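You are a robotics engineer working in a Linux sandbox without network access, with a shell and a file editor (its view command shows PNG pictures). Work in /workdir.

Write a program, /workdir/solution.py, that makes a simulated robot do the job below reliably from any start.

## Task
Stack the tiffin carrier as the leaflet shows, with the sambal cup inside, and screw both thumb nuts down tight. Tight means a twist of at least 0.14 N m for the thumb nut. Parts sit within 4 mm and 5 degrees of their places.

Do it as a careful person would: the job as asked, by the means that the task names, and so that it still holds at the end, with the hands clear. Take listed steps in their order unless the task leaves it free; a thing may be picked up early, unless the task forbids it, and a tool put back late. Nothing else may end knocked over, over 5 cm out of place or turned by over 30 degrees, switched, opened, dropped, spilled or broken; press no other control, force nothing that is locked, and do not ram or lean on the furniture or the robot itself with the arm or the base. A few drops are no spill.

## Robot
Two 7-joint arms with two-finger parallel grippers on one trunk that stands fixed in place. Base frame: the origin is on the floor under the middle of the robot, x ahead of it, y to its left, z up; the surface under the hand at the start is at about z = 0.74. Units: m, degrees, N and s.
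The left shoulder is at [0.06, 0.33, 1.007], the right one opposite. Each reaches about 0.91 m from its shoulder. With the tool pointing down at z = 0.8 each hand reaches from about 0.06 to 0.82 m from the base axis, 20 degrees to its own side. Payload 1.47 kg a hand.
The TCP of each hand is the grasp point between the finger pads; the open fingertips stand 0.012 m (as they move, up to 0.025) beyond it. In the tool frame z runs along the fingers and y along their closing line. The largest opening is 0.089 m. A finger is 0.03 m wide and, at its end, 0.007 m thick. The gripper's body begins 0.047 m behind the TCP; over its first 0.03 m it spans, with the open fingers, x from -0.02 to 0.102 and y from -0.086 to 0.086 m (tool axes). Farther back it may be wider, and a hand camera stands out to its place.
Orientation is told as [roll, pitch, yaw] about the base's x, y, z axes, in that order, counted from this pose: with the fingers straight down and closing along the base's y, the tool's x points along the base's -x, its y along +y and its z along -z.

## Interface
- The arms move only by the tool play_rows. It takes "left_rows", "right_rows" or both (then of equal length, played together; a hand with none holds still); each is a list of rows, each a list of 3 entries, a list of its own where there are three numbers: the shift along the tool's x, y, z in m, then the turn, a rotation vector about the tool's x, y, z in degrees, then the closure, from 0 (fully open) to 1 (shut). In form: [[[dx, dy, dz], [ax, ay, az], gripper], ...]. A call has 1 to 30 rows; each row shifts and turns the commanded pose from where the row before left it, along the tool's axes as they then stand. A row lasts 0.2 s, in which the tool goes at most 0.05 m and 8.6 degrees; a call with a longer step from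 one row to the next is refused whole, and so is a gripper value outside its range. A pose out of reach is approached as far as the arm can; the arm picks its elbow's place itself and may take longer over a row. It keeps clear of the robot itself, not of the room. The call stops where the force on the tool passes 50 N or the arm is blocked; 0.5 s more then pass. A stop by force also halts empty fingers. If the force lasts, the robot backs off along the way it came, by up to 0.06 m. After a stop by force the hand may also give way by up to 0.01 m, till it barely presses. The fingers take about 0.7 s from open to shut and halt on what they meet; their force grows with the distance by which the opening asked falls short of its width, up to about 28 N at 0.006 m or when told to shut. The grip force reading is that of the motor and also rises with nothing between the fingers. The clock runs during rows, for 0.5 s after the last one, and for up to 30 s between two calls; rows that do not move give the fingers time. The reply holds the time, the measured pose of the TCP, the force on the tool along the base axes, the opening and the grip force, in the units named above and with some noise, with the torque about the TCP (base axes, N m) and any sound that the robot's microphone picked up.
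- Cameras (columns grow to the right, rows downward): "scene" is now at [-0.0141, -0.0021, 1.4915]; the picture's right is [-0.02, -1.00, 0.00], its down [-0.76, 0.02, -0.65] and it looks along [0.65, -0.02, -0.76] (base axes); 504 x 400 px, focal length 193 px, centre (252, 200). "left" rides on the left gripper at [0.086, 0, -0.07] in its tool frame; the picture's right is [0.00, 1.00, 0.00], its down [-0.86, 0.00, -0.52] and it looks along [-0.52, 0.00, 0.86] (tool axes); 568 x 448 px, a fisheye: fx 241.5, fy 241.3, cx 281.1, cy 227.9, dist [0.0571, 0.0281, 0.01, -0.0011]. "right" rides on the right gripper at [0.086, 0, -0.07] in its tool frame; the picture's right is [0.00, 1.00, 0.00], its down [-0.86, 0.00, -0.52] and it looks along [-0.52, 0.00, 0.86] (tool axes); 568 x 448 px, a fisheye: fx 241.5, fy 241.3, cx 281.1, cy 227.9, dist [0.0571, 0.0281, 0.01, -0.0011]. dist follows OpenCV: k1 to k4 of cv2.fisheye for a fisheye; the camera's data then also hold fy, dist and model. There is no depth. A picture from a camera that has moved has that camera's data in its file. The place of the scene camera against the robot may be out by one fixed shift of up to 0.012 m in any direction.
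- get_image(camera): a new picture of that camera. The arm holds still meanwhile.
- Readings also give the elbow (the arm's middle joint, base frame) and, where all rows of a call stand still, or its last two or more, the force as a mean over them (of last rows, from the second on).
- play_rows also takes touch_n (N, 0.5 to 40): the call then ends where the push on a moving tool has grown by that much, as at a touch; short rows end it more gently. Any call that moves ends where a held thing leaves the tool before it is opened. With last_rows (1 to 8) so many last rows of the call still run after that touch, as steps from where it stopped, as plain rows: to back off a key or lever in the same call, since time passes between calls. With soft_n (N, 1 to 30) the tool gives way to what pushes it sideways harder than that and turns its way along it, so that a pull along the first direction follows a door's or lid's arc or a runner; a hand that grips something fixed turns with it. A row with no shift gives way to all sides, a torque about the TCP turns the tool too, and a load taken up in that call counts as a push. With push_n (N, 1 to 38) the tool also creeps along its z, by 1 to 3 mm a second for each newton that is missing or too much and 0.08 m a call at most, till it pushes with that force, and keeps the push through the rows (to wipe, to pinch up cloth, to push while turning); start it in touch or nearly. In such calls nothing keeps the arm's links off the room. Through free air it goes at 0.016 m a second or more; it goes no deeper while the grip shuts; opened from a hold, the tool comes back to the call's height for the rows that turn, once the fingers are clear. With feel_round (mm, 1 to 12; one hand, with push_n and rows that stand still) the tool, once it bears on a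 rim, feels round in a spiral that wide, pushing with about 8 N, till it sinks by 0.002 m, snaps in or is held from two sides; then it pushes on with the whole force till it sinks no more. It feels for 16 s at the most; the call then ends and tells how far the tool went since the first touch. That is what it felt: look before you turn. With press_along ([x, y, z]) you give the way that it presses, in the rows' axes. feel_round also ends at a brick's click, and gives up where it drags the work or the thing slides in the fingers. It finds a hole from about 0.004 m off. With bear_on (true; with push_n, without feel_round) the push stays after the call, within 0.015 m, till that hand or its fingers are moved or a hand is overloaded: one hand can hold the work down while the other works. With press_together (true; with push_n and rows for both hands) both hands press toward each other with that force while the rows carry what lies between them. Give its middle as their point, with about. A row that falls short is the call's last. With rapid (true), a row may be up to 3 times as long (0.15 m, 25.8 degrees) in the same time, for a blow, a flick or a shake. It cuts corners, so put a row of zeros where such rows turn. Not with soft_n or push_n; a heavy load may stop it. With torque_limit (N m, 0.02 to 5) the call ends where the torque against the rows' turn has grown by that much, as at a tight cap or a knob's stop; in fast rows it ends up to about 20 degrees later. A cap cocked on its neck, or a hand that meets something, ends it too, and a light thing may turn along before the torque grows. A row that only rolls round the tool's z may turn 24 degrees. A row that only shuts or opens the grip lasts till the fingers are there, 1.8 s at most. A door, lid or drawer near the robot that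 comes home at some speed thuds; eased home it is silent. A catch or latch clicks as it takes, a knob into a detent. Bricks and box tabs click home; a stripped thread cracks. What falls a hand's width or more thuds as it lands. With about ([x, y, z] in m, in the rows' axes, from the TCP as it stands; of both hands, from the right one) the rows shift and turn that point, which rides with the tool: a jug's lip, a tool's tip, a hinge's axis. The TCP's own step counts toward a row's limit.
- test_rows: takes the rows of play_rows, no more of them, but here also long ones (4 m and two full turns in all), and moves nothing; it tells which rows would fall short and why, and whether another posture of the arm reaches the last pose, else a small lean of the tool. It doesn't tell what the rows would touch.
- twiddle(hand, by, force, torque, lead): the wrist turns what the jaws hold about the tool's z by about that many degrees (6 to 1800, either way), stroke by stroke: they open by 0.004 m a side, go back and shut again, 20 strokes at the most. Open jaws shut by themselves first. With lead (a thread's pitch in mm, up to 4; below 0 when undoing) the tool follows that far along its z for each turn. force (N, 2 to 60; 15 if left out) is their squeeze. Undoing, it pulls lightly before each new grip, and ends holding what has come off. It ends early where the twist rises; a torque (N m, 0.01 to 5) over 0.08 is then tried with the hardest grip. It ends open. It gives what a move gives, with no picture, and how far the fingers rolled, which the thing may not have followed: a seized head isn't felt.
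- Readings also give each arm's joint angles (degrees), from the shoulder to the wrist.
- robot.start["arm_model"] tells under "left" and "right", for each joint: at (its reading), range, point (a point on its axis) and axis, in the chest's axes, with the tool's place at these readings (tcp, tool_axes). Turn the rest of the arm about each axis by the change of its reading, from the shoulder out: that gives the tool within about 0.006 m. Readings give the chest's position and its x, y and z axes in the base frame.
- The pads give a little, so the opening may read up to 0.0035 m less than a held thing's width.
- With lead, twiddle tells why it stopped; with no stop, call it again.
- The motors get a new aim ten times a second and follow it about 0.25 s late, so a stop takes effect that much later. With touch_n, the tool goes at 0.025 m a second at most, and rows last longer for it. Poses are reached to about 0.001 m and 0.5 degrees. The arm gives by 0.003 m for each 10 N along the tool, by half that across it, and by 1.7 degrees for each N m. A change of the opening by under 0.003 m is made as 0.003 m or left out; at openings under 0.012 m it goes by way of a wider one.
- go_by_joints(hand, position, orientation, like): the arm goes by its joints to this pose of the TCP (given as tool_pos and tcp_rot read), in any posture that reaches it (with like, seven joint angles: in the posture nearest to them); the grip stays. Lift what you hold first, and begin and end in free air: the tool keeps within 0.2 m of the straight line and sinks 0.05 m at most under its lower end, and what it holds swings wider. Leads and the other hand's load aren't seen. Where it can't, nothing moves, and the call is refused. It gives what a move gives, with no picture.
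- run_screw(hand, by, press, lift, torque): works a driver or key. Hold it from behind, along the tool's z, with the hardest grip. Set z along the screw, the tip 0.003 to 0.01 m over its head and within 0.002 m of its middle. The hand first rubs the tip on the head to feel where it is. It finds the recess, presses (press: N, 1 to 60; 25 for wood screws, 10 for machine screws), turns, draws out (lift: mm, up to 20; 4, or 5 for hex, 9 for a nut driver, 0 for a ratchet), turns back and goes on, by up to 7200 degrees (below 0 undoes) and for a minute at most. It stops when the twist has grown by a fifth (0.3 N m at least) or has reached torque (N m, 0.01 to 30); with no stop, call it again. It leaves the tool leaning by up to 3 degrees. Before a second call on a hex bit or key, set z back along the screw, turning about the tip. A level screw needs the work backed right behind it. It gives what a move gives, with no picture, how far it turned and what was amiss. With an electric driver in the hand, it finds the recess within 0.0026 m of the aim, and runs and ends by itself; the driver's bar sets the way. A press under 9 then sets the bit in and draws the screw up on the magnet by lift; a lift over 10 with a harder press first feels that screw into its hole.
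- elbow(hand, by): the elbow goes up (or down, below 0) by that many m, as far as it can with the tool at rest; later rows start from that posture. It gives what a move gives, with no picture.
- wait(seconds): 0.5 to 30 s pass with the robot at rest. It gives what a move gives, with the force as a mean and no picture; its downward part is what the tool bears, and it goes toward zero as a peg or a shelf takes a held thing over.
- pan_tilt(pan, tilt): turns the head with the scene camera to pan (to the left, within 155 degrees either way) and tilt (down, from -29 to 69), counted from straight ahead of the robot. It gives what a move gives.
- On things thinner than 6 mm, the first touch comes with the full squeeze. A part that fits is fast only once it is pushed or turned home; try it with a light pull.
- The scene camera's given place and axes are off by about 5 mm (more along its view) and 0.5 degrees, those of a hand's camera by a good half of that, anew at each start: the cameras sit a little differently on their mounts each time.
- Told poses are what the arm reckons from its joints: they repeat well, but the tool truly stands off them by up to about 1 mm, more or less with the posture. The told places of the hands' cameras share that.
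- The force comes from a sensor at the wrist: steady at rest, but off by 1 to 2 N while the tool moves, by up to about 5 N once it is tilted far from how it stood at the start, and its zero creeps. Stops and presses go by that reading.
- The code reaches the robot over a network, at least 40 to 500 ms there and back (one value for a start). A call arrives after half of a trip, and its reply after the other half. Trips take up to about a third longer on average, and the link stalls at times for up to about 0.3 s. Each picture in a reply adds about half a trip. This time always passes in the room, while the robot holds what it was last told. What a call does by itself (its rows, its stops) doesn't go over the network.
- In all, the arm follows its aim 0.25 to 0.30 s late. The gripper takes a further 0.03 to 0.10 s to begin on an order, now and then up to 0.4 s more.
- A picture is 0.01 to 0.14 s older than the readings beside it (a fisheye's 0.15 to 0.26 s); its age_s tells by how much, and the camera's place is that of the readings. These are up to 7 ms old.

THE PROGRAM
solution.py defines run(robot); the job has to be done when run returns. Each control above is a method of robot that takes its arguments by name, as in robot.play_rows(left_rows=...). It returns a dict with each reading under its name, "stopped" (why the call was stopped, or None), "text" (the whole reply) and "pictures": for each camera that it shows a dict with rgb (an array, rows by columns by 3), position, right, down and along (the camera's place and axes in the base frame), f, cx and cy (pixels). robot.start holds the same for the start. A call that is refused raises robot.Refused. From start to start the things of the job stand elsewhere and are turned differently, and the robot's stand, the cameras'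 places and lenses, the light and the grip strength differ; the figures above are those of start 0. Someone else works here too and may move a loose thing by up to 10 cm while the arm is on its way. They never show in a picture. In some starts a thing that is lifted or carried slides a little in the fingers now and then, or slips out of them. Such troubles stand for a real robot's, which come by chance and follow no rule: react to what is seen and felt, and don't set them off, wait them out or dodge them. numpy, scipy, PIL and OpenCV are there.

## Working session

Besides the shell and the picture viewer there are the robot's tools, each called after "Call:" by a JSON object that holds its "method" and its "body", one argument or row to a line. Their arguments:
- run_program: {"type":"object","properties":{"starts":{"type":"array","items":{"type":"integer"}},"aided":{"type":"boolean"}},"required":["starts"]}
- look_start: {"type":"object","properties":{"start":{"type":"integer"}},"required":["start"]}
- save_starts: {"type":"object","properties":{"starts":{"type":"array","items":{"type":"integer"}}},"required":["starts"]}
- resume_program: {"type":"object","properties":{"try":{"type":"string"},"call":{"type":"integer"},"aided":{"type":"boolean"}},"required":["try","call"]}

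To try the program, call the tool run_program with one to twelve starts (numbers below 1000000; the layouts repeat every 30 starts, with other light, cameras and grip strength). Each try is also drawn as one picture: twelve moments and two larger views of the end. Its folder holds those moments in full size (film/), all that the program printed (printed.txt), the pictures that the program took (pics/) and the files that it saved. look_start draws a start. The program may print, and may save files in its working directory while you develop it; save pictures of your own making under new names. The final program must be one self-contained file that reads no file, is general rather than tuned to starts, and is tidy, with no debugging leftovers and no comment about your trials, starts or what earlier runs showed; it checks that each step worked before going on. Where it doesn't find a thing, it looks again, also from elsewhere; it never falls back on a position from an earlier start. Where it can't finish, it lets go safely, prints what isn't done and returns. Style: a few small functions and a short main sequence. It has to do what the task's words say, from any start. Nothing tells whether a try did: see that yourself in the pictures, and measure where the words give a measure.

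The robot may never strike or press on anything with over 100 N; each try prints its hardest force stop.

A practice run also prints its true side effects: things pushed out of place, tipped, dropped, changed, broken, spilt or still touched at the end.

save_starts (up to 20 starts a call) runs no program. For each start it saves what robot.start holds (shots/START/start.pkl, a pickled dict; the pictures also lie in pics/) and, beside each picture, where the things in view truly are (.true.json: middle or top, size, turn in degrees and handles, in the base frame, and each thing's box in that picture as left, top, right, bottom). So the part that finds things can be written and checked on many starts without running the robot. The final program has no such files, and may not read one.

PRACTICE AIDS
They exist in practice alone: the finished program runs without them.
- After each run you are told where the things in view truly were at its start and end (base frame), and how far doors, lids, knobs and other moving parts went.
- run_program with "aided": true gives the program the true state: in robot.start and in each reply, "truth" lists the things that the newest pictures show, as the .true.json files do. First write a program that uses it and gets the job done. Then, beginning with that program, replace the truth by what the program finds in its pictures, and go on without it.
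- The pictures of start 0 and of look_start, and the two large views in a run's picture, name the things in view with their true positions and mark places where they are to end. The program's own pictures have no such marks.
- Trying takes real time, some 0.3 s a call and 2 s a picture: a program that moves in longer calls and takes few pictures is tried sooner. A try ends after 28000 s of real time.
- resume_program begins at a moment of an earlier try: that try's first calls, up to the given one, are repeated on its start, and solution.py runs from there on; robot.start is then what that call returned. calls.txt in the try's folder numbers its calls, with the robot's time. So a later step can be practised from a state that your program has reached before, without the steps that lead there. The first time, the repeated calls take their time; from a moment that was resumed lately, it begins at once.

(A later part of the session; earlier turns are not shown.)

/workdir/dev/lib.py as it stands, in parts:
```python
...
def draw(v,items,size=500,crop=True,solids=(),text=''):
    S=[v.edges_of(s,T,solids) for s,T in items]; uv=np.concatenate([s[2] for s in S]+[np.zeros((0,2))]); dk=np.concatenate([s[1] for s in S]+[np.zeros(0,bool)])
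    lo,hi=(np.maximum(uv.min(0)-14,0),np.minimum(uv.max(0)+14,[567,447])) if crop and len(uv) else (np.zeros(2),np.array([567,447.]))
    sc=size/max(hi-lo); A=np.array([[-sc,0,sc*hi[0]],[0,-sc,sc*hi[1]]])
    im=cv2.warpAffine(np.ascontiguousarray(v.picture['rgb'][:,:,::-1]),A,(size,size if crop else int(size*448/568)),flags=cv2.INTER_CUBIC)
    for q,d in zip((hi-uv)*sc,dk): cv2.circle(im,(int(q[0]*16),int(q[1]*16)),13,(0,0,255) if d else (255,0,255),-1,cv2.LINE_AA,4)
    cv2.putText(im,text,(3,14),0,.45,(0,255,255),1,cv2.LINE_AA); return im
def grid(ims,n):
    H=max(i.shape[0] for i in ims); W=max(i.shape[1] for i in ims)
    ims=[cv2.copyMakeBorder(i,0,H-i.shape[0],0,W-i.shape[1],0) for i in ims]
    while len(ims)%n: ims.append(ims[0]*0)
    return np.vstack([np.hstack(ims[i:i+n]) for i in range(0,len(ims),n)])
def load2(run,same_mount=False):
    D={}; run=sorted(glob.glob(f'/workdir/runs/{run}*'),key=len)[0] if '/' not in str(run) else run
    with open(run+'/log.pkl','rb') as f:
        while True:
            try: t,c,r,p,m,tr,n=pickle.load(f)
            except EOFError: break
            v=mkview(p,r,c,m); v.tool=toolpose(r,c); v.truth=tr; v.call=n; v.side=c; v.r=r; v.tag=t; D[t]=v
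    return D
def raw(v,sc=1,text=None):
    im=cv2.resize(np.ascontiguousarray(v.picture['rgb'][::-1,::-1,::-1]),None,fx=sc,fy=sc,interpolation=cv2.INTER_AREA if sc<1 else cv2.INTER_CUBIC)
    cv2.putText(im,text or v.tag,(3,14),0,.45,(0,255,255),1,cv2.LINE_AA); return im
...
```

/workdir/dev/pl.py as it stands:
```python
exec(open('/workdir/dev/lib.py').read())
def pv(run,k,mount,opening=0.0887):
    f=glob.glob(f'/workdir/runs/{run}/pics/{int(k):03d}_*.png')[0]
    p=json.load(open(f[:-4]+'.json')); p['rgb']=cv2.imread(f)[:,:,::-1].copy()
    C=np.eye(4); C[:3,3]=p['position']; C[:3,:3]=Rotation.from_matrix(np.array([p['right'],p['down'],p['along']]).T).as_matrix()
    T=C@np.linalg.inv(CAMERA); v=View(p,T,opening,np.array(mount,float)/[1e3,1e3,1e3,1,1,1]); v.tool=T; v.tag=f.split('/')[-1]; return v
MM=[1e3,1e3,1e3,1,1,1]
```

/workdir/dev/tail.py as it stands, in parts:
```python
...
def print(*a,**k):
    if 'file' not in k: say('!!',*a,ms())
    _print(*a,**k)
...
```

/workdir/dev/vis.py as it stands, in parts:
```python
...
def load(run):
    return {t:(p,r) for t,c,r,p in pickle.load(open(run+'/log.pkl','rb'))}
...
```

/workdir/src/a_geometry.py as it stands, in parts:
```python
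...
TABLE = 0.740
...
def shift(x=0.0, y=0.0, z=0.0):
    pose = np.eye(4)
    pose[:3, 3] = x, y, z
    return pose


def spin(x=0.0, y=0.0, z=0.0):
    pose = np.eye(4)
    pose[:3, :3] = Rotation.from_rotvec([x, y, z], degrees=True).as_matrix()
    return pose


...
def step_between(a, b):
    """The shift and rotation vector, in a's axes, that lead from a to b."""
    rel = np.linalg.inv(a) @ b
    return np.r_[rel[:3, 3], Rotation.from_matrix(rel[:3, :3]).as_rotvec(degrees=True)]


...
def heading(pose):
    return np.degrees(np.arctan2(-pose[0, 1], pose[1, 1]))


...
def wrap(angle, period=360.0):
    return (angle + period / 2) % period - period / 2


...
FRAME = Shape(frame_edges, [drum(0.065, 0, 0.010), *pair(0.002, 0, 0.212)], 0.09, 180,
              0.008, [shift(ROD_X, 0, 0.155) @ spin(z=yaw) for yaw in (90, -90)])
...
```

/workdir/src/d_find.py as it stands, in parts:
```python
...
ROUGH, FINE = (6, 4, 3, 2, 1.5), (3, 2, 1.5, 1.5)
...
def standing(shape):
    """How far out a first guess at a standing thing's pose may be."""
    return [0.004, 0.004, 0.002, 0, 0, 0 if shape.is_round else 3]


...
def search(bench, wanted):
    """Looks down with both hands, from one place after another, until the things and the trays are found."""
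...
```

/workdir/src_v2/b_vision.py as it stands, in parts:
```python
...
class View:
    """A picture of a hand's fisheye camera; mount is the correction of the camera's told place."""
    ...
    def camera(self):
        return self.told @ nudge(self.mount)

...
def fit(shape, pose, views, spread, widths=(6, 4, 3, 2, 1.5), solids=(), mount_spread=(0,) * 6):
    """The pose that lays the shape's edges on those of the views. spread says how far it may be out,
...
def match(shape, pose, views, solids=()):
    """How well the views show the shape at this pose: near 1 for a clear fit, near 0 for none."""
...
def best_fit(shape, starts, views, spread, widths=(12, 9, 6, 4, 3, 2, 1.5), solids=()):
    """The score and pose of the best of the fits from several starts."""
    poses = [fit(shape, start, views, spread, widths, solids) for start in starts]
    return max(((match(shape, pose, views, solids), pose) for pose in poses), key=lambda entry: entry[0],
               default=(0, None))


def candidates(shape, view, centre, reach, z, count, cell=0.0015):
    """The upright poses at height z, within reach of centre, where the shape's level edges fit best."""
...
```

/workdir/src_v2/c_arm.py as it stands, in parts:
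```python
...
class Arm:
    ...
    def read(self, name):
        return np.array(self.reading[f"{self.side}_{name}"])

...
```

Call:
{"method": "run_program", "body": {
  "starts": [1036,1044,1045,1028],
  "aided": true
}}

```text
start 1036: the program ran to its end; ended at 1127 s after 473 calls; force stops 0; side effects: none; picture: runs/045_start1036/film.png
truly, at the start (base frame, m): carrier frame middle [0.599, 0.1, 0.847], turned 103.0 degrees; green tiffin tin middle [0.66, -0.268, 0.773], turned 0.0 degrees; yellow tiffin tin middle [0.664, 0.447, 0.773], turned -2.0 degrees; red tiffin tin middle [0.659, 0.297, 0.773], turned -2.0 degrees; sambal cup middle [0.542, 0.376, 0.761], turned 178.0 degrees; tiffin lid middle [0.685, -0.125, 0.76], turned 180.0 degrees; carrying handle middle [0.535, -0.18, 0.769], turned -90.0 degrees; thumb nut middle [0.534, 0.461, 0.752], turned 178.0 degrees; thumb nut middle [0.535, 0.26, 0.752], turned 175.0 degrees; beige tray middle [0.627, 0.373, 0.747], turned -92.0 degrees
truly, at the end (base frame, m): carrier frame middle [0.568, 0.066, 0.847], turned 101.0 degrees; green tiffin tin middle [0.568, 0.067, 0.774], turned 101.0 degrees; yellow tiffin tin middle [0.568, 0.065, 0.826], turned -79.0 degrees; red tiffin tin middle [0.568, 0.065, 0.878], turned -79.0 degrees; tiffin lid middle [0.568, 0.065, 0.917], turned 161.0 degrees; carrying handle middle [0.568, 0.065, 0.958], turned -79.0 degrees; thumb nut middle [0.553, 0.143, 0.946], turned 136.0 degrees; thumb nut middle [0.583, -0.01, 0.946], turned 40.0 degrees; beige tray middle [0.627, 0.373, 0.747], turned -92.0 degrees; cream tray middle [0.63, -0.2, 0.747], turned -90.0 degrees
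truly, parts that move: hall door lever turns from 0 (shut) to 40 (open) degrees: -0 at the start, -0 to -0 on the way, -0 at the end
Trouble: the handle does not sit right in the fingers
Trouble: the handle does not sit in its place
The carrier is stacked and both thumb nuts are tight.

start 1044: the program ran to its end; ended at 1423 s after 579 calls; force stops 0; side effects: none; picture: runs/045_start1044/film.png
truly, at the start (base frame, m): carrier frame middle [0.634, 0.068, 0.847], turned 98.0 degrees; green tiffin tin middle [0.672, -0.272, 0.773], turned 0.0 degrees; yellow tiffin tin middle [0.665, 0.445, 0.773], turned 0.0 degrees; red tiffin tin middle [0.665, 0.295, 0.773], turned 0.0 degrees; sambal cup middle [0.545, 0.37, 0.761], turned 180.0 degrees; tiffin lid middle [0.697, -0.129, 0.76], turned -180.0 degrees; carrying handle middle [0.553, -0.243, 0.769], turned 87.0 degrees; thumb nut middle [0.579, 0.539, 0.748], turned 39.0 degrees; thumb nut middle [0.533, 0.243, 0.752], turned -98.0 degrees; cream tray middle [0.642, -0.204, 0.747], turned -90.0 degrees; beige tray middle [0.63, 0.37, 0.747], turned -90.0 degrees
truly, at the end (base frame, m): carrier frame middle [0.563, 0.067, 0.847], turned 94.0 degrees; green tiffin tin middle [0.562, 0.067, 0.774], turned 94.0 degrees; yellow tiffin tin middle [0.563, 0.065, 0.826], turned -86.0 degrees; red tiffin tin middle [0.563, 0.065, 0.878], turned -86.0 degrees; tiffin lid middle [0.563, 0.065, 0.917], turned -146.0 degrees; carrying handle middle [0.563, 0.066, 0.958], turned 94.0 degrees; thumb nut middle [0.569, -0.011, 0.946], turned -103.0 degrees; thumb nut middle [0.557, 0.144, 0.946], turned 83.0 degrees; beige tray middle [0.63, 0.37, 0.747], turned -90.0 degrees; cream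 tray middle [0.642, -0.204, 0.747], turned -90.0 degrees
The carrier is stacked and both thumb nuts are tight.

start 1045: the program ran to its end; ended at 1381 s after 568 calls; force stops 0; side effects: none; picture: runs/045_start1045/film.png
truly, at the start (base frame, m): carrier frame middle [0.607, -0.004, 0.847], turned 161.0 degrees; green tiffin tin middle [0.66, -0.368, 0.773], turned 0.0 degrees; yellow tiffin tin middle [0.67, 0.348, 0.773], turned 2.0 degrees; red tiffin tin middle [0.674, 0.198, 0.773], turned 2.0 degrees; sambal cup middle [0.552, 0.269, 0.761], turned -178.0 degrees; tiffin lid middle [0.685, -0.225, 0.76], turned 180.0 degrees; carrying handle middle [0.535, -0.28, 0.769], turned -90.0 degrees; thumb nut middle [0.539, 0.354, 0.752], turned -178.0 degrees; thumb nut middle [0.531, 0.148, 0.752], turned -175.0 degrees; beige tray middle [0.637, 0.272, 0.747], turned -88.0 degrees; hall door lever middle [0.139, 0.622, 1.021], turned to -0.0 degrees (shut 0.0, open 40.0)
truly, at the end (base frame, m): carrier frame middle [0.536, 0.027, 0.847], turned 160.0 degrees; green tiffin tin middle [0.536, 0.027, 0.774], turned -20.0 degrees; yellow tiffin tin middle [0.537, 0.027, 0.826], turned -20.0 degrees; red tiffin tin middle [0.537, 0.026, 0.878], turned -20.0 degrees; tiffin lid middle [0.538, 0.027, 0.917], turned -170.0 degrees; carrying handle middle [0.537, 0.027, 0.958], turned -20.0 degrees; thumb nut middle [0.609, 0.0, 0.946], turned 159.0 degrees; thumb nut middle [0.463, 0.053, 0.946], turned 74.0 degrees; cream tray middle [0.63, -0.3, 0.747], turned -90.0 degrees; beige tray middle [0.637, 0.272, 0.747], turned -88.0 degrees
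truly, parts that move: hall door lever turns from 0 (shut) to 40 (open) degrees: -0 at the start, -0 to -0 on the way, -0 at the end
Trouble: the fingers do not go round the handle
Trouble: the handle does not sit in its place
Trouble: stopped in row 1 (right hand): the held thing left the tool; the commanded pose is now the measured one
Trouble: the handle does not sit in its place
The carrier is stacked and both thumb nuts are tight.

start 1028: the program ran to its end; ended at 1221 s after 459 calls; force stops 0; side effects: none; picture: runs/045_start1028/film.png
truly, at the start (base frame, m): carrier frame middle [0.72, 0.084, 0.847], turned -164.0 degrees; green tiffin tin middle [0.739, -0.281, 0.773], turned 12.0 degrees; yellow tiffin tin middle [0.715, 0.445, 0.773], turned 0.0 degrees; red tiffin tin middle [0.715, 0.295, 0.773], turned 0.0 degrees; sambal cup middle [0.595, 0.37, 0.761], turned 180.0 degrees; tiffin lid middle [0.75, -0.125, 0.76], turned -180.0 degrees; carrying handle middle [0.6, -0.18, 0.769], turned -90.0 degrees; thumb nut middle [0.585, 0.285, 0.752], turned 180.0 degrees; cream tray middle [0.695, -0.2, 0.747], turned -90.0 degrees; beige tray middle [0.68, 0.37, 0.747], turned -90.0 degrees
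truly, at the end (base frame, m): carrier frame middle [0.599, 0.051, 0.847], turned -155.0 degrees; green tiffin tin middle [0.599, 0.053, 0.774], turned 25.0 degrees; yellow tiffin tin middle [0.6, 0.052, 0.826], turned 25.0 degrees; red tiffin tin middle [0.6, 0.051, 0.878], turned 25.0 degrees; tiffin lid middle [0.599, 0.051, 0.917], turned -155.0 degrees; carrying handle middle [0.599, 0.051, 0.958], turned -155.0 degrees; thumb nut middle [0.528, 0.019, 0.946], turned -26.0 degrees; thumb nut middle [0.669, 0.084, 0.946], turned 177.0 degrees; beige tray middle [0.68, 0.37, 0.747], turned -90.0 degrees; cream tray middle [0.695, -0.2, 0.747], turned -90.0 degrees
The carrier is stacked and both thumb nuts are tight.
```

```bash
cd /workdir; grep -v "hue\|found" runs/045_start1044/dev.txt | cut -c1-150 | head -100
```

```text
#19  see frame 4take (633.5 67.9 735.4 y101.8 t0.0) err(-0.5 -0.1 -4.6 y3.8) [0.42]
#23  see frame 5take (632.7 67.5 734.6 y101.8 t0.0) err(-1.3 -0.5 -5.4 y3.8) [0.44]
#29  took frame left (78.0 -0.0 179.8 y90.0 t0.0) 0.0079
#49 cal left [ 1.99  1.92 -3.18 -0.22 -0.27 -0.15] (563.6 64.3 739.8 y94.3 t0.0) err(-0.4 -2.7 -0.2 y-0.7) [0.44, 0.45, 0.47]
#60 cal right [-0.73  3.51  1.19 -0.62  0.33  0.16] (563.9 67.3 740.1 y94.9 t0.0) err(-0.1 0.3 0.1 y-0.1) [0.63, 0.57, 0.65]
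#63  see green tin 12take (672.9 -271.5 744.0 y0.5 t0.0) err(0.9 0.5 0.0 y0.5) [0.83, 0.85]
#67  see green tin 13take (672.8 -271.6 744.0 y0.5 t0.0) err(0.8 0.4 0.0 y0.5) [0.84, 0.84]
#73  took green tin right (0.0 60.5 52.7 y180.0 t0.0) 0.0063
#76  inhand 14hand [ 0.4  1.8 -0.3  0.1  0.3  1. ] err(0.0 -0.2 0.4 y0.5) [0.8, 0.78]
#81  inhand 15hand [-0.   0.4  0.1  0.2  0.  -0.1] err(-0.1 0.0 0.6 y0.8) [0.8, 0.8]
#86  lower True [0.6 1.3 0.  0.1 0.  0.3] [ 0.6 -0.1  0.2]
#97  inspect 17insp right (563.8 67.2 740.0 y95.0 t0.0) err(-0.2 0.2 0.0 y-0.0) [0.48, 0.69]
#97 seated green tin [ 0.4  1.3 -0.6  0.1  0.2  0.2] [0.68] t 256.0
#105  inspect 19insp left (561.4 66.5 740.0 y94.9 t0.0) err(-2.6 -0.5 0.0 y-0.1) [0.53, 0.22]
#108  see yellow tin 20take (664.3 445.6 744.0 y-0.0 t0.0) err(-0.7 0.6 0.0 y-0.0) [0.67, 0.68]
#112  see yellow tin 21take (663.4 444.7 744.0 y0.9 t0.0) err(-1.6 -0.3 0.0 y0.9) [0.78, 0.78]
#117  took yellow tin left (0.0 60.5 52.7 y180.0 t0.0) 0.0063
#120  inhand 22hand [-2.3  0.9 -2.9  0.4  0.2 -2.1] err(-2.4 -0.3 -2.3 y-0.3) [0.71, 0.71]
#125  inhand 23hand [ 0.1  0.  -0.1  0.2  0.   0.1] err(-0.8 2.9 -2.5 y-0.1) [0.68, 0.68]
#130  lower True [-1.6  0.4 -0.2 -0.3  0.5 -0.1] [ 1.   2.8 -2.3]
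#141  inspect 25insp left (561.7 64.6 740.0 y93.6 t0.0) err(-2.3 -1.4 0.0 y-0.4) [0.32, 0.52]
#141 seated yellow tin [ 1.5 -1.6 -0.2 -1.4 -2.5 -0.2] [0.54] t 339.5
#144  see red tin 26take (664.1 295.3 744.0 y-0.2 t0.0) err(-0.9 0.3 0.0 y-0.2) [0.7, 0.7]
#148  see red tin 27take (663.0 292.6 744.0 y0.0 t0.0) err(-2.0 -2.4 0.0 y0.0) [0.83, 0.83]
#154  took red tin left (-0.0 -60.5 52.7 y180.0 t0.0) 0.0063
#157  inhand 28hand [-2.8 -2.5 -3.3 -0.8  0.4  1.6] err(-3.0 -1.1 -1.8 y-0.4) [0.79, 0.78]
#162  inhand 29hand [ 0.1 -0.6  0.2 -0.3 -0.1  0. ] err(-1.0 2.9 -1.3 y-0.4) [0.78, 0.78]
#169  lower False [-0.1  0.6 75.  -0.1  0.1  0. ] [ 0.3  0.2 -1.4]
#171  inhand 30hand [-0.2  0.1  0.2  0.1  0.4  0.1] err(-1.4 3.0 -1.6 y-0.3) [0.79, 0.79]
#177  lower False [ 1.3 -0.6 76.2 -0.2 -0.1 -0.1] [ 0.4  0.2 -1.3]
#179  inhand 31hand [-0.5  0.1 -0.1 -0.   0.7  0.1] err(-1.3 2.8 -2.1 y-0.3) [0.78, 0.79]
#185  lower False [-0.1 -0.4 75.1 -0.2 -0.1 -0.2] [ 0.4 -0.2 -1.6]
#187  inhand 32hand [-0.2  0.2  0.3  0.4  0.5  0. ] err(-1.0 3.6 -2.0 y0.4) [0.77, 0.77]
#194  lower False [ 1.5 -0.4 76.6 -0.1 -0.2 -0.4] [ 0.1  0.2 -1.3]
#196  inhand 33hand [-0.6  0.   0.3  0.   1.   0.1] err(-0.9 2.8 -1.8 y0.4) [0.8, 0.8]
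#202  lower False [ 0.2 -0.1 77.9  0.2  0.1 -0.1] [ 0.5  0.  -1.2]
#204  inhand 34hand [ 1.9 -0.4 -0.2 -0.5 -3.2 -0.2] err(-0.9 1.3 3.3 y0.3) [0.78, 0.78]
#211  lower False [ 0.1  0.  75.9 -0.2  0.2 -0.1] [ 0.5  0.3 -1.1]
#213  inhand 35hand [-0.2  0.1  0.1  0.1  0.3  0. ] err(-0.4 2.7 -2.1 y-0.5) [0.78, 0.77]
#216  lower True [-0.9  0.8 -2.1  0.2  0.1  0.1] [1.3 0.1 0.2]
#227  inspect 37insp left (561.9 63.3 740.0 y93.4 t0.0) err(-1.1 -2.7 0.0 y-0.6) [0.26, 0.44]
#227 seated red tin [ 1.6 -1.1 -0.8 -1.6 -1.6 -0.2] [0.53] t 479.0
#230  see sambal cup 38take (544.7 371.9 744.0 y-0.1 t0.0) err(-0.3 1.9 0.0 y0.0) [0.69, 0.0]
#234  see sambal cup 39take (543.9 369.4 744.0 y-0.1 t0.0) err(-1.1 -0.6 0.0 y0.0) [0.83, 0.0]
#240  took sambal cup left (0.0 -0.0 42.2 y180.0 t0.0) 0.0515
#243  inhand 40hand [-1.7 -1.1 -2.7 -0.3 -0.  -0. ] err(-2.5 -0.7 -2.0 y0.0) [0.76]
#248  inhand 41hand [-0.3 -0.1 -0.2 -0.1  0.2  0. ] err(-1.4 2.0 -3.4 y0.0) [0.76]
#255  lower False [-0.2 -0.2 66.  -0.1  0.3  0.1] [ 0.9  0.3 -0.2]
#257  inhand 42hand [ 0.5 -0.3  0.2 -0.4 -1.2  0. ] err(-1.7 1.7 -2.6 y0.0) [0.77]
#261  lower True [-1.4  0.3 -0.2 -0.   0.   0.2] [0.4 1.7 1.1]
#272  inspect 44insp left (561.8 63.7 740.0 y93.4 t0.0) err(-1.2 -2.3 0.0 y-0.6) [0.41, 0.41]
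#272 seated sambal cup [-0.7 -2.2  1.9 -2.   3.  -0. ] [0.67] t 555.3
#280  inspect 46insp right (563.2 65.5 740.0 y95.0 t0.0) err(0.2 -0.5 0.0 y1.0) [0.65, 0.43]
#283  see lid 47take (697.2 -129.1 744.0 y0.5 t0.0) err(0.2 -0.1 0.0 y0.0) [0.66, 0.68]
#287  see lid 48take (697.3 -128.7 744.0 y0.5 t0.0) err(0.3 0.3 0.0 y0.0) [0.59, 0.59]
#293  took lid right (0.0 0.0 43.5 y-150.0 t0.0) 0.0495
#296  inhand 49hand [-0.6  0.1 -1.1  0.1 -0.  -0. ] err(-0.1 0.1 -0.9 y0.0) [0.51]
#301  inhand 50hand [ 0.1  0.1  0.2 -0.1  0.2  0. ] err(0.4 0.2 -0.6 y0.0) [0.57]
#305  lower True [-0.2  0.3 -1.1  0.3 -0.1 -0.2] [-0.2 -0.2  0. ]
#316  inspect 52insp right (563.3 65.4 740.0 y94.9 t0.0) err(0.3 -0.6 0.0 y0.9) [0.41, 0.52]
#316 seated lid [ 0.1  0.3 -1.  -0.1  0.1  0. ] [0.63] t 635.6
#319  see handle 53take (552.6 -242.7 744.0 y87.3 t0.0) err(-0.4 0.3 0.0 y0.3) [0.8, 0.79]
#323  see handle 54take (552.8 -243.1 744.0 y87.1 t0.0) err(-0.2 -0.1 0.0 y0.1) [0.87, 0.87]
#329  took handle right (0.0 -0.0 51.0 y180.0 t0.0) 0.0168
#332  inhand 55hand [-0.4  1.1 -3.2 -0.3  0.1  0.2] err(-0.1 -0.7 -2.7 y0.3) [0.64]
#336  inhand 56hand [ 0.2 -0.6  0.1 -0.3 -0.3  0.5] err(0.3 0.1 -2.8 y0.4) [0.62]
#340  lower True [ 1.  -0.7 -2.9 -0.1 -0.1 -0. ] [ 0.  -0.4 -0.1]
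#350  inspect 58insp right (563.5 65.9 740.0 y94.8 t0.0) err(0.5 -0.1 0.0 y0.8) [0.29, 0.56]
#350 seated handle [ 0.5 -0.5 -0.4 -0.2 -0.1 -0.1] [0.67] t 694.3
#358  inspect 60insp left (562.6 65.2 740.0 y94.2 t0.0) err(-0.4 -0.8 0.0 y0.2) [0.33, 0.26]
#361  see first thumb nut 61take (534.0 241.2 744.0 y-0.1 t0.0) err(1.0 -1.8 0.0 y0.0) [0.76, 0.0]
#365  see first thumb nut 62take (534.1 241.8 744.0 y-0.2 t0.0) err(1.1 -1.2 0.0 y0.0) [0.62, 0.0]
#370  took first thumb nut left (0.0 0.0 29.7 y-90.0 t0.0) 0.0277
#373  inhand 63hand [ 0.4 -1.7 -2.4  0.1 -0.1 -0. ] err(1.1 -3.0 -2.7 y0.0) [0.62]
#378  inhand 64hand [-0.  -0.3 -0.2  0.4 -0.2  0. ] err(-2.0 1.9 -3.1 y0.0) [0.64]
#385  lower False [ 0.1 -0.1 22.3  0.  -0.3  0.1] [0.7 0.2 0. ]
#387  inhand 65hand [ 0.   0.3  0.3  0.2 -0.1  0. ] err(-1.9 1.5 -2.0 y0.0) [0.67]
#393  lower False [-0.3 -0.3 23.1 -0.   0.1 -0.1] [0.9 0.3 0.3]
#395  inhand 66hand [ 0.   0.2  0.2  0.2 -0.1 -0. ] err(-0.8 1.8 -1.8 y0.0) [0.69]
#401  lower False [ 0.5 -0.1 22.4 -0.1 -0.2 -0.1] [ 0.8  0.4 -0.5]
#403  inhand 67hand [ 0.   0.6  0.8 -0.6 -0.  -0. ] err(-0.8 1.2 -0.4 y0.0) [0.67]
#409  lower False [ 0.1 -0.2 23.4 -0.   0.1 -0.1] [0.7 0.  0. ]
#411  inhand 68hand [ 0.  -0.4 -0.3 -0.5 -0.1 -0. ] err(-1.7 1.0 -0.9 y0.0) [0.67]
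#417  lower False [ 0.2  0.1 22.6  0.2 -0.   0. ] [0.6 0.4 0. ]
#419  inhand 69hand [-0.  -0.2 -0.1 -0.5 -0.1  0. ] err(-1.2 1.1 -0.9 y0.0) [0.68]
#426  lower False [-0.4 -0.2 21.9  0.2 -0.   0. ] [ 1.2  0.  -0.3]
#428  inhand 70hand [ 0.   0.6  0.9 -0.6  0.1  0. ] err(-1.2 0.6 -0.5 y0.0) [0.7]
#432  lower True [ 0.9  0.5 -2.   0.1 -0.1  0. ] [0.4 0.  1.1]
#442  inspect 72insp left (562.2 64.3 740.0 y94.7 t0.0) err(-0.8 -1.7 0.0 y0.7) [0.26, 0.36]
#442 seated first thumb nut [ 0.2 -2.4  0.7 -3.9  1.4 -0. ] [0.68] t 844.5
#449  inspect 74insp left (562.4 66.7 740.0 y94.6 t0.0) err(-0.6 0.7 0.0 y0.6) [0.22, 0.35]
#449 seated handle [ 1.7 -1.  -1.2  0.3  1.6 -0.2] [0.43] t 861.5
#469  turned 0.198
#476  inspect 76insp left (562.5 65.6 740.0 y94.5 t0.0) err(-0.5 -1.4 0.0 y0.5) [0.29, 0.36]
#476 seated first thumb nut [ 1.2 -1.2  0.5 -2.2 -1.7 -0. ] [0.51] t 1070.3
#483  inspect 78insp left (561.8 66.7 740.0 y94.4 t0.0) err(-1.2 -0.3 0.0 y0.4) [0.35, 0.31]
#486  see second thumb nut 79take (577.1 539.0 740.0 y-0.1 t0.0) err(-1.9 -0.0 0.0 y0.0) [0.58, 0.0]
#490  see second thumb nut 80take (579.5 537.7 740.0 y-0.2 t0.0) err(0.5 -1.3 0.0 y0.0) [0.75, 0.0]
#496  took second thumb nut left (0.0 5.0 29.7 y-90.0 t0.0) 0.0277
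#499  inhand 81hand [ 0.7 -1.5 -2.8  0.8 -0.3 -0. ] err(0.6 -3.3 -3.1 y0.0) [0.69]
```

```bash
cd /workdir; for r in 1036 1045; do echo == $r; grep -v "hue\|found" runs/045_start$r/dev.txt | cut -c1-190 | awk '/seated lid/{p=1} p{print} /seated handle/{if(p)exit}'; done; grep -h "lower" runs/045_start10{36,45,28}/dev.txt | awk '{print $3}' | sort | uniq -c
```

```text
== 1036
#253 seated lid [ 0.3 -0.6 -0.7  0.1  0.1  0. ] [0.65] t 449.2
#256  see handle 46take (534.9 -180.4 744.0 y89.6 t0.0) err(-0.1 -0.4 0.0 y-0.4) [0.87, 0.86]
#260  see handle 47take (535.1 -180.2 744.0 y89.5 t0.0) err(0.1 -0.2 0.0 y-0.5) [0.89, 0.9]
#266  took handle right (0.0 -0.0 51.0 y180.0 t0.0) 0.0167
#269 !! Trouble: the handle does not sit right in the fingers [0.59]
#280  inspect 50insp right (567.9 64.8 740.0 y101.8 t0.0) err(-0.1 0.8 0.0 y-0.2) [0.55, 0.32]
#280 !! Trouble: the handle does not sit in its place [-0.13]
#296  see handle 55take (533.2 -179.6 744.0 y89.0 t0.0) err(-0.8 0.4 0.0 y-0.0) [0.84, 0.84]
#300  see handle 56take (533.5 -179.6 744.0 y88.8 t0.0) err(-0.5 0.4 0.0 y-0.2) [0.89, 0.88]
#305  took handle right (0.0 -0.0 51.0 y180.0 t0.0) 0.0167
#308  inhand 57hand [-0.4  0.4 -1.2 -0.5  0.6 -0.8] err(-0.7 -0.1 -1.2 y-1.1) [0.67]
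#313  inhand 58hand [ 0.2 -0.5  0.5 -0.2 -0.3  0.5] err(-0.2 0.4 0.6 y-0.7) [0.62]
#316  lower True [ 0.6 -0.5 -0.1 -0.3 -0.2 -0.2] [-0.2  0.5  0.1]
#326  inspect 60insp right (568.0 64.2 740.0 y101.2 t0.0) err(-0.0 0.2 0.0 y-0.8) [0.35, 0.58]
#326 seated handle [ 1.1 -0.5  0.2  0.1 -0.1  0.1] [0.66] t 589.0
== 1045
#262 seated lid [-1.3 -1.3 -1.7  0.2  0.3  0. ] [0.56] t 487.2
#265  see handle 47take (535.0 -280.7 744.0 y89.8 t0.0) err(0.0 -0.7 0.0 y-0.2) [0.77, 0.77]
#269  see handle 48take (535.3 -280.5 744.0 y90.1 t0.0) err(0.3 -0.5 0.0 y0.1) [0.82, 0.83]
#274 !! Trouble: the fingers do not go round the handle []
#285  inspect 50insp right (537.3 26.5 740.0 y160.8 t0.0) err(0.3 -0.5 0.0 y-0.2) [0.37, 0.19]
#285 !! Trouble: the handle does not sit in its place [-0.09]
#295  see handle 53take (563.0 -329.0 744.0 y89.5 t0.0) err(-0.0 -1.0 0.0 y-0.5) [0.69, 0.77]
#299  see handle 54take (563.7 -329.1 744.0 y89.8 t0.0) err(0.7 -1.1 0.0 y-0.2) [0.8, 0.84]
#305  took handle right (0.0 -0.0 51.0 y180.0 t0.0) 0.0168
#308  inhand 55hand [ 0.7 -0.5 -2.5  0.  -0.1  0.1] err(0.3 -1.3 -2.3 y-0.1) [0.54]
#310 !! Trouble: stopped in row 1 (right hand): the held thing left the tool; the commanded pose is now the measured one []
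#320  inspect 57insp right (537.2 26.4 740.0 y160.8 t0.0) err(0.2 -0.6 0.0 y-0.2) [0.38, 0.2]
#320 !! Trouble: the handle does not sit in its place [-0.09]
#330  see handle 60take (586.4 -327.7 744.0 y-89.7 t0.0) err(-24.6 0.3 5.0 y-0.7) [0.68, 0.72]
#334  see handle 61take (584.7 -330.4 744.0 y-87.0 t0.0) err(-26.3 -2.4 5.0 y2.0) [0.62, 0.61]
#339  took handle right (0.0 2.0 39.6 y180.0 t0.0) 0.0041
#350  see handle 62take (627.9 -298.5 744.0 y-0.3 t0.0) err(-1.1 -25.5 5.0 y-0.3) [0.77, 0.78]
#354  see handle 63take (629.1 -297.6 744.0 y-0.0 t0.0) err(0.1 -24.6 5.0 y-0.0) [0.62, 0.6]
#359  took handle right (-0.0 29.7 19.0 y-90.0 t10.0) 0.0795
#384  see handle 68take (628.7 -314.2 744.0 y0.2 t0.0) err(-0.3 -0.2 0.0 y0.2) [0.8, 0.81]
#388  see handle 69take (628.6 -314.8 744.0 y0.1 t0.0) err(-0.4 -0.8 0.0 y0.1) [0.84, 0.83]
#393  took handle right (0.0 -0.0 51.0 y180.0 t0.0) 0.0168
#396  inhand 70hand [-0.2 -0.1 -2.9  0.1  0.2  0.5] err(-0.8 -0.9 -3.5 y0.5) [0.61]
#401  inhand 71hand [ 0.5  0.3  1.5  0.6  0.1 -0.4] err(-0.8 -0.0 -1.0 y0.6) [0.45]
#404  lower True [ 0.4  0.4 -1.3  0.1 -0.  -0.2] [-0.4 -0.1  0.4]
#414  inspect 73insp right (537.2 26.7 740.0 y161.0 t0.0) err(0.2 -0.3 0.0 y-0.0) [0.2, 0.43]
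#414 seated handle [-0.5 -0.2 -1.6 -0.2 -0.2 -0.4] [0.59] t 808.2
      2 False
     24 True
```

```bash
cd /workdir; cat > dev/t54.py <<'E'
exec(open('/workdir/dev/pl.py').read())
D=load2('/workdir/runs/045_start1044'); print(list(D)[:14])
def tp(v,name):
    L=[t for t in v.truth or [] if t['name'].startswith(name)]
    return shift(*L[0]['centre'][:2],L[0]['foot_top_z'][0])@spin(z=L[0]['yaw']) if L else None
ims=[]
m=np.array([1.99,1.92,-3.18,-0.22,-0.27,-0.15])/MM
for k in ('6cal','7cal','8cal'):
    v=D[k]; v.mount=m; ims.append(draw(v,[(FRAME,shift(.5636,.0643,.7398)@spin(z=94.3))],600))
for k in ('6cal','7cal','8cal'):
    ims.append(raw(D[k],1))
cv2.imwrite('/tmp/a.png',grid(ims,3))
print({k:x for k,x in D['6cal'].picture.items() if k!='rgb'})
E
python dev/t54.py
```

```text
['0search', '1search', '2search', '3search', '4take', '5take', '6cal', '7cal', '8cal', '9cal', '10cal', '11cal', '12take', '13take']
{'position': array([0.6026, 0.1408, 1.08  ]), 'right': array([ 0.8839, -0.4676, -0.002 ]), 'down': array([-0.3994, -0.7571,  0.5169]), 'along': array([-0.2433, -0.4561, -0.8561]), 'f': 241.5, 'cx': 281.1, 'cy': 227.9, 'fy': 241.3, 'dist': array([ 0.0571,  0.0281,  0.01  , -0.0011]), 'model': 'fisheye', 'age_s': 0.214}
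```

View /tmp/a.png

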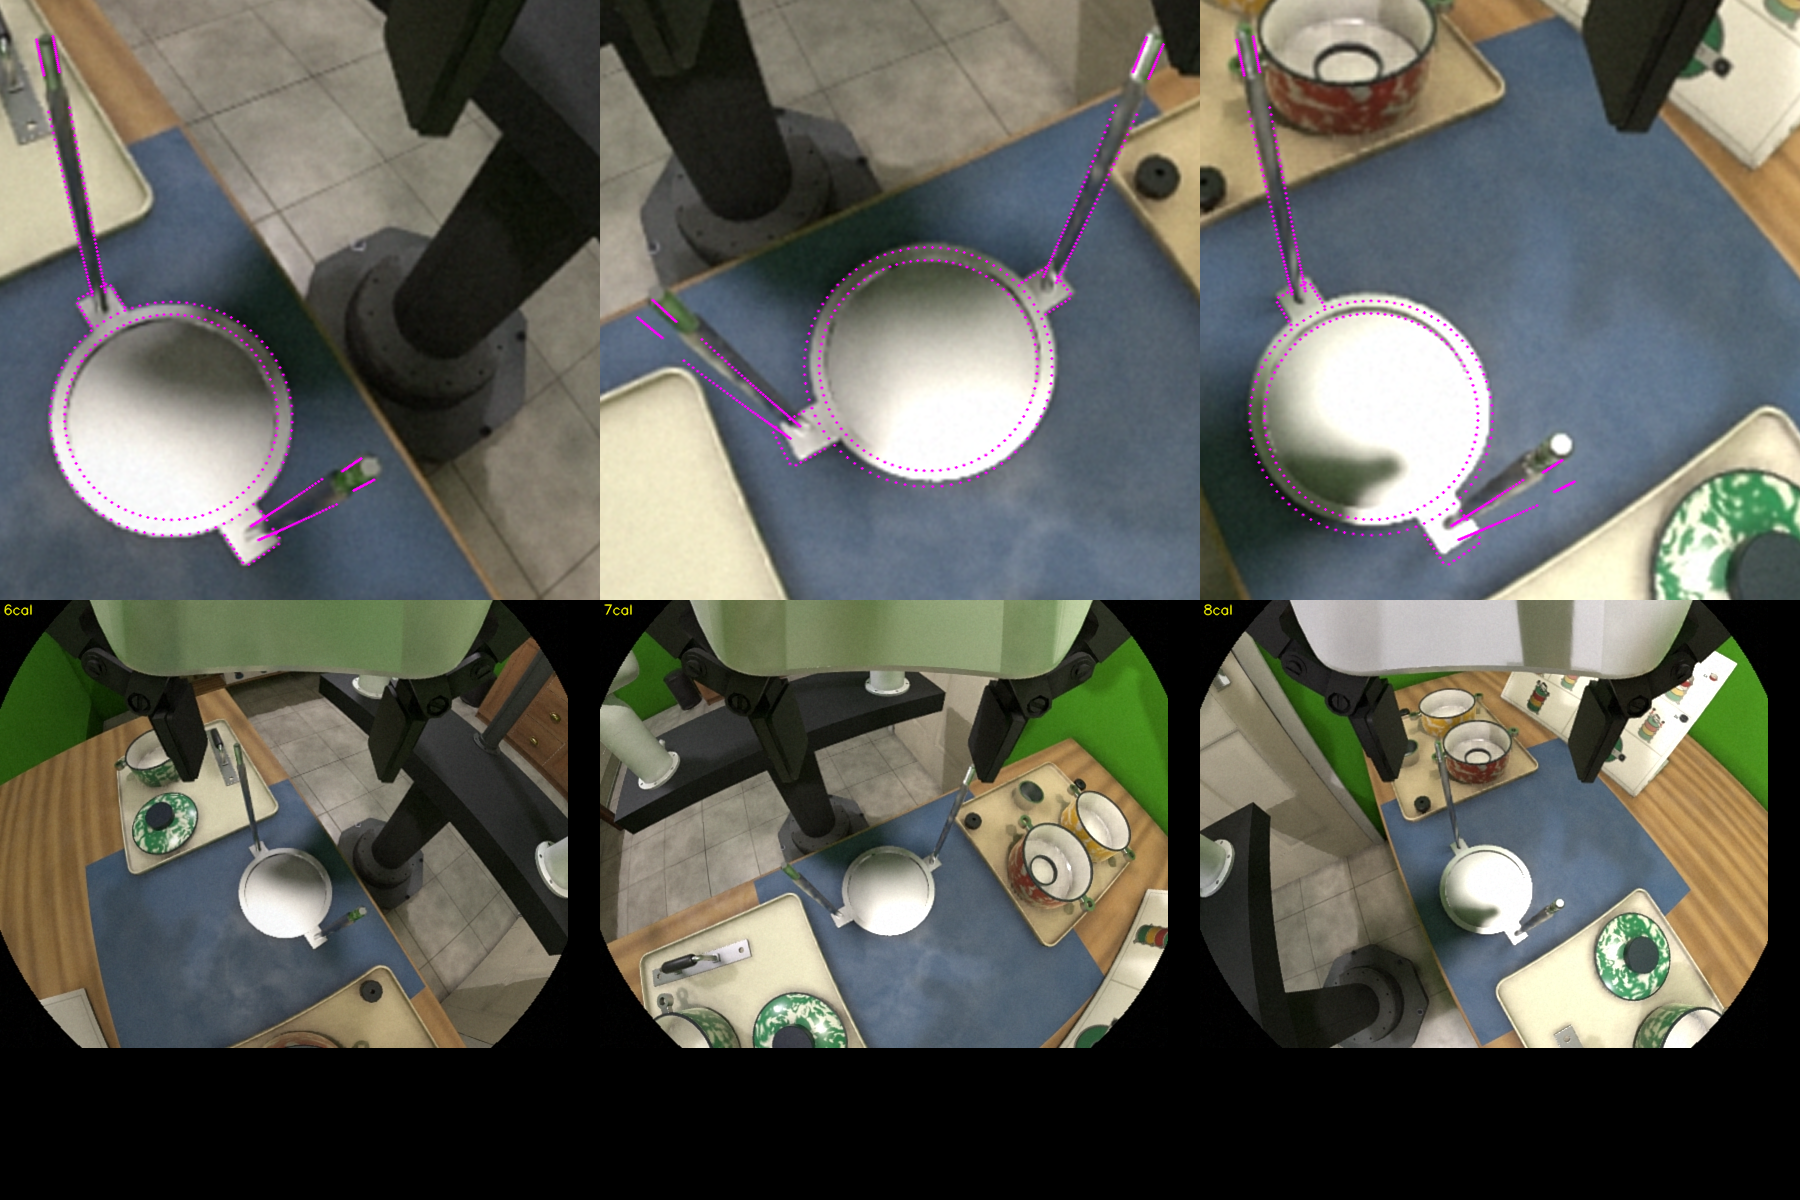

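```bash
cd /workdir; cat > dev/t55.py <<'E'
exec(open('/workdir/dev/pl.py').read())
for f in 'c_arm','d_find': exec(open(f'/workdir/src/{f}.py').read())
runs=[r[:-8] for r in sorted(glob.glob('/workdir/runs/0*/log.pkl')) if r.split('/')[-2][:3] in('027','028','029','030','031','040','041','042','045')]
def tp(v,name):
    L=[t for t in v.truth or [] if t['name'].startswith(name)]
    return shift(*L[0]['centre'][:2],L[0]['foot_top_z'][0])@spin(z=L[0]['yaw']) if L else None
S=[]
for run in runs:
    D=load2(run); K=[k for k in D if k.endswith('cal')]
    for i in range(0,len(K)-2,3):
        vs=[D[k] for k in K[i:i+3]]; T=tp(vs[1],'carrier')
        if T is not None and len({v.side for v in vs})==1: S.append((run.split('/')[-1],vs[0].side,[(v.picture,v.tool,v.r[v.side+'_opening']) for v in vs],T))
pickle.dump(S,open('/tmp/cal.pkl','wb')); print(len(S))
E
time python dev/t55.py; cat > dev/t56.py <<'E'
exec(open('/workdir/dev/pl.py').read())
for f in 'c_arm','d_find': exec(open(f'/workdir/src/{f}.py').read())
S=pickle.load(open('/tmp/cal.pkl','rb'))[int(sys.argv[1])::2]
def cal(views,mount,near,turns):
    mount[:]=0; places=[]; pose=near
    for view in views:
        s,p=best_fit(FRAME,candidates(FRAME,view,pose[:2,3],0.04,TABLE+0.002,3),[view],standing(FRAME),ROUGH)
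        pose=shift(*p[:3,3])@spin(z=heading(pose)+wrap(heading(p)-heading(pose),180))
        if turns: pose=best_fit(FRAME,[pose@spin(z=y) for y in turns],[view],[0.005,0.005,0.006,0,0,3])[1]; places.append(pose[:3,3]-[0,0,TABLE])
        else: places.append(fit(FRAME,pose,[view],[0.005,0.005,0.006,0,0,3])[:3,3]-[0,0,TABLE])
    causes=np.concatenate([np.c_[np.eye(3)[:,:2],-view.camera()[:3,:3]] for view in views])
    x,y,*offset=np.linalg.lstsq(causes,np.concatenate(places),rcond=None)[0]
    mount[:3]+=offset
    pose=fit(FRAME,shift(x,y,TABLE)@spin(z=heading(pose)),views,[0.004,0.004,0.0005,0,0,2],(10,8,6,5,4,3,2,1.5),mount_spread=[0.003]*3+[0.5]*3)
    return pose
R=[]
for name,side,V,T in S:
    mount=np.zeros(6); views=[View(p,t,o,mount) for p,t,o in V]; out=[]
    for turns in (None,(0,-3,3,-6,6)):
        p=cal(views,mount,T,turns); out.append((match(FRAME,p,views),[match(FRAME,p,[v]) for v in views],mount*MM,step_between(T,p)*MM))
    R.append((name,side,out))
pickle.dump(R,open(f'/tmp/calr{sys.argv[1]}.pkl','wb'))
E
export OMP_NUM_THREADS=1 OPENBLAS_NUM_THREADS=1; time (python dev/t56.py 0 & python dev/t56.py 1; wait); cat > dev/t56s.py <<'E'
import pickle,numpy as np
np.set_printoptions(precision=2,suppress=True,linewidth=200)
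R=pickle.load(open('/tmp/calr0.pkl','rb'))+pickle.load(open('/tmp/calr1.pkl','rb'))
n=len(R[0][2])
for i in range(n): print(i,'score',np.percentile([o[i][0] for _,_,o in R],[0,1,5,25,50]),'minview',np.percentile([min(o[i][1]) for _,_,o in R],[0,1,5,25,50]),'err',np.percentile([np.hypot(*o[i][3][:2]) for _,_,o in R],[50,95,99,100]))
for name,side,o in R:
    s=[x[0] for x in o]
    if max(s)-min(s)>0.04 or min(s)<0.52:
        print(name,side)
        for x in o: print('    %.2f'%x[0],np.array(x[1]),x[2],x[3][[0,1,5]])
E
python dev/t56s.py
```

```text
134
Still running in the background as job /tmp/bash_jobs.1000/f9559fb22ac0 (pid 15265).
real	7m29.156s
user	6m52.824s
sys	0m35.182s
```

```bash
cat /tmp/bash_jobs.1000/f9559fb22ac0/stdout /tmp/bash_jobs.1000/f9559fb22ac0/stderr
```

```text
134
0 score [0.61 0.62 0.63 0.67 0.69] minview [0.49 0.56 0.58 0.62 0.64] err [0.58 1.24 1.66 1.82]
1 score [0.61 0.62 0.63 0.67 0.69] minview [0.55 0.57 0.58 0.62 0.64] err [0.58 1.24 1.66 1.82]

real	7m29.156s
user	6m52.824s
sys	0m35.182s

real	3m56.967s
user	7m25.984s
sys	0m1.570s
```

```bash
cd /workdir; python - <<'E'
s=open('dev/t56.py').read()
s=s[:s.index('R=[]')].replace("[int(sys.argv[1])::2]","")+'''
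import random
big=[x for x in S if x[0]=='045_start1044' and x[1]=='left']
rng=np.random.default_rng(int(sys.argv[1]))
for name,side,V,T in big:
    mount=np.zeros(6); views=[View(p,t,o,mount) for p,t,o in V]
    for i in range(10):
        N=T@shift(*rng.normal(0,.003,2)); o=[]
        for turns in (None,(0,-3,3,-6,6)):
            p=cal(views,mount,N,turns); o.append('%.2f %s'%(match(FRAME,p,views),(mount*MM).round(1)))
        print(o)
'''
open('dev/t57.py','w').write(s)
E
export OMP_NUM_THREADS=1 OPENBLAS_NUM_THREADS=1; time (python dev/t57.py 0 & python dev/t57.py 1; wait); grep -h " cal " runs/0{27,28,29,30,31,40,41,42,45}*/dev.txt | python -c "
import sys,re,numpy as np
E=[]
for l in sys.stdin:
    m=re.search(r'err\((\S+) (\S+) ',l)
    if m:
        e=np.hypot(float(m.group(1)),float(m.group(2))); E.append(e)
        if e>1.6: print(l.strip())
print(len(E))"
```

```text
['0.48 [ 2.   1.9 -3.2 -0.2 -0.3 -0.1]', '0.68 [ 1.3  0.5 -6.5 -0.3 -0.2 -0.1]']
['0.47 [ 2.   1.9 -3.2 -0.2 -0.3 -0.2]', '0.68 [ 1.4  0.5 -6.5 -0.3 -0.2 -0.1]']
['0.45 [ 1.3  2.5 -5.2 -0.2 -0.2 -0.1]', '0.68 [ 1.4  0.6 -6.7 -0.2 -0.3 -0.1]']
['0.47 [ 2.1  2.  -3.2 -0.2 -0.3 -0.2]', '0.68 [ 1.3  0.5 -6.5 -0.3 -0.2 -0.1]']
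['0.47 [ 2.   2.  -3.2 -0.2 -0.3 -0.2]', '0.68 [ 1.4  0.5 -6.5 -0.2 -0.3 -0.1]']
['0.47 [ 2.   1.9 -3.2 -0.2 -0.3 -0.1]', '0.68 [ 1.5  0.5 -6.7 -0.3 -0.3 -0. ]']
['0.47 [ 1.9  1.9 -3.2 -0.2 -0.3 -0.1]', '0.68 [ 1.4  0.5 -6.5 -0.3 -0.3 -0.1]']
['0.47 [ 2.   2.  -3.2 -0.2 -0.3 -0.1]', '0.68 [ 1.5  0.6 -6.7 -0.3 -0.3 -0. ]']
['0.47 [ 2.1  2.  -3.2 -0.2 -0.3 -0.2]', '0.68 [ 1.3  0.4 -6.5 -0.3 -0.2 -0.1]']
['0.47 [ 2.   1.9 -3.2 -0.2 -0.3 -0.1]', '0.68 [ 1.4  0.5 -6.5 -0.2 -0.3 -0.1]']
['0.47 [ 2.   1.9 -3.3 -0.2 -0.3 -0.1]', '0.68 [ 1.5  0.6 -6.7 -0.3 -0.3 -0. ]']
['0.47 [ 2.   1.9 -3.2 -0.2 -0.3 -0.2]', '0.68 [ 1.5  0.6 -6.7 -0.3 -0.3 -0. ]']
['0.47 [ 2.   2.  -3.2 -0.2 -0.3 -0.1]', '0.68 [ 1.3  0.5 -6.5 -0.3 -0.2 -0.1]']
['0.47 [ 2.1  2.  -3.2 -0.2 -0.3 -0.2]', '0.68 [ 1.2  0.5 -6.7 -0.3 -0.2 -0.1]']
['0.47 [ 2.1  2.  -3.1 -0.2 -0.3 -0.2]', '0.68 [ 1.4  0.5 -6.5 -0.3 -0.3 -0.1]']
['0.47 [ 1.9  1.9 -3.2 -0.2 -0.3 -0.1]', '0.68 [ 1.5  0.6 -6.6 -0.2 -0.3 -0. ]']
['0.48 [ 2.1  1.9 -3.1 -0.2 -0.3 -0.2]', '0.68 [ 1.3  0.5 -6.6 -0.3 -0.2 -0.1]']
['0.47 [ 2.   2.  -3.2 -0.2 -0.3 -0.2]', '0.68 [ 1.5  0.5 -6.7 -0.3 -0.3 -0. ]']
['0.46 [ 1.3  2.5 -5.1 -0.2 -0.2 -0.1]', '0.69 [ 1.4  0.7 -6.7 -0.2 -0.3 -0.1]']
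['0.47 [ 2.   1.9 -3.2 -0.2 -0.3 -0.1]', '0.69 [ 1.4  0.5 -6.5 -0.3 -0.3 -0.1]']
#41 cal left [ 1.78  1.87  2.04 -0.49 -0.04 -0.01] (599.3 13.0 740.0 y55.1 t0.0) err(1.3 -1.0 0.0 y0.1) [0.67, 0.45, 0.74]
#41 cal left [-1.52 -0.2  -0.75 -0.31 -0.12 -0.06] (604.5 0.4 740.1 y58.1 t0.0) err(1.5 -0.6 0.1 y0.1) [0.69, 0.7, 0.73]
#52 cal right [-0.04 -1.38  5.61 -0.48 -0.12 -0.12] (604.5 0.3 740.1 y57.9 t0.0) err(1.5 -0.7 0.1 y-0.1) [0.55, 0.64, 0.7]
#54 cal left [ 1.93  0.84  1.16 -0.02  0.08  0.4 ] (598.9 50.8 740.0 y25.3 t0.0) err(-0.1 1.8 0.0 y0.3) [0.64, 0.66, 0.39]
#49 cal left [ 1.99  1.92 -3.18 -0.22 -0.27 -0.15] (563.6 64.3 739.8 y94.3 t0.0) err(-0.4 -2.7 -0.2 y-0.7) [0.44, 0.45, 0.47]
134
real	0m39.081s
user	1m4.:00s
sys	0m4.586s
```

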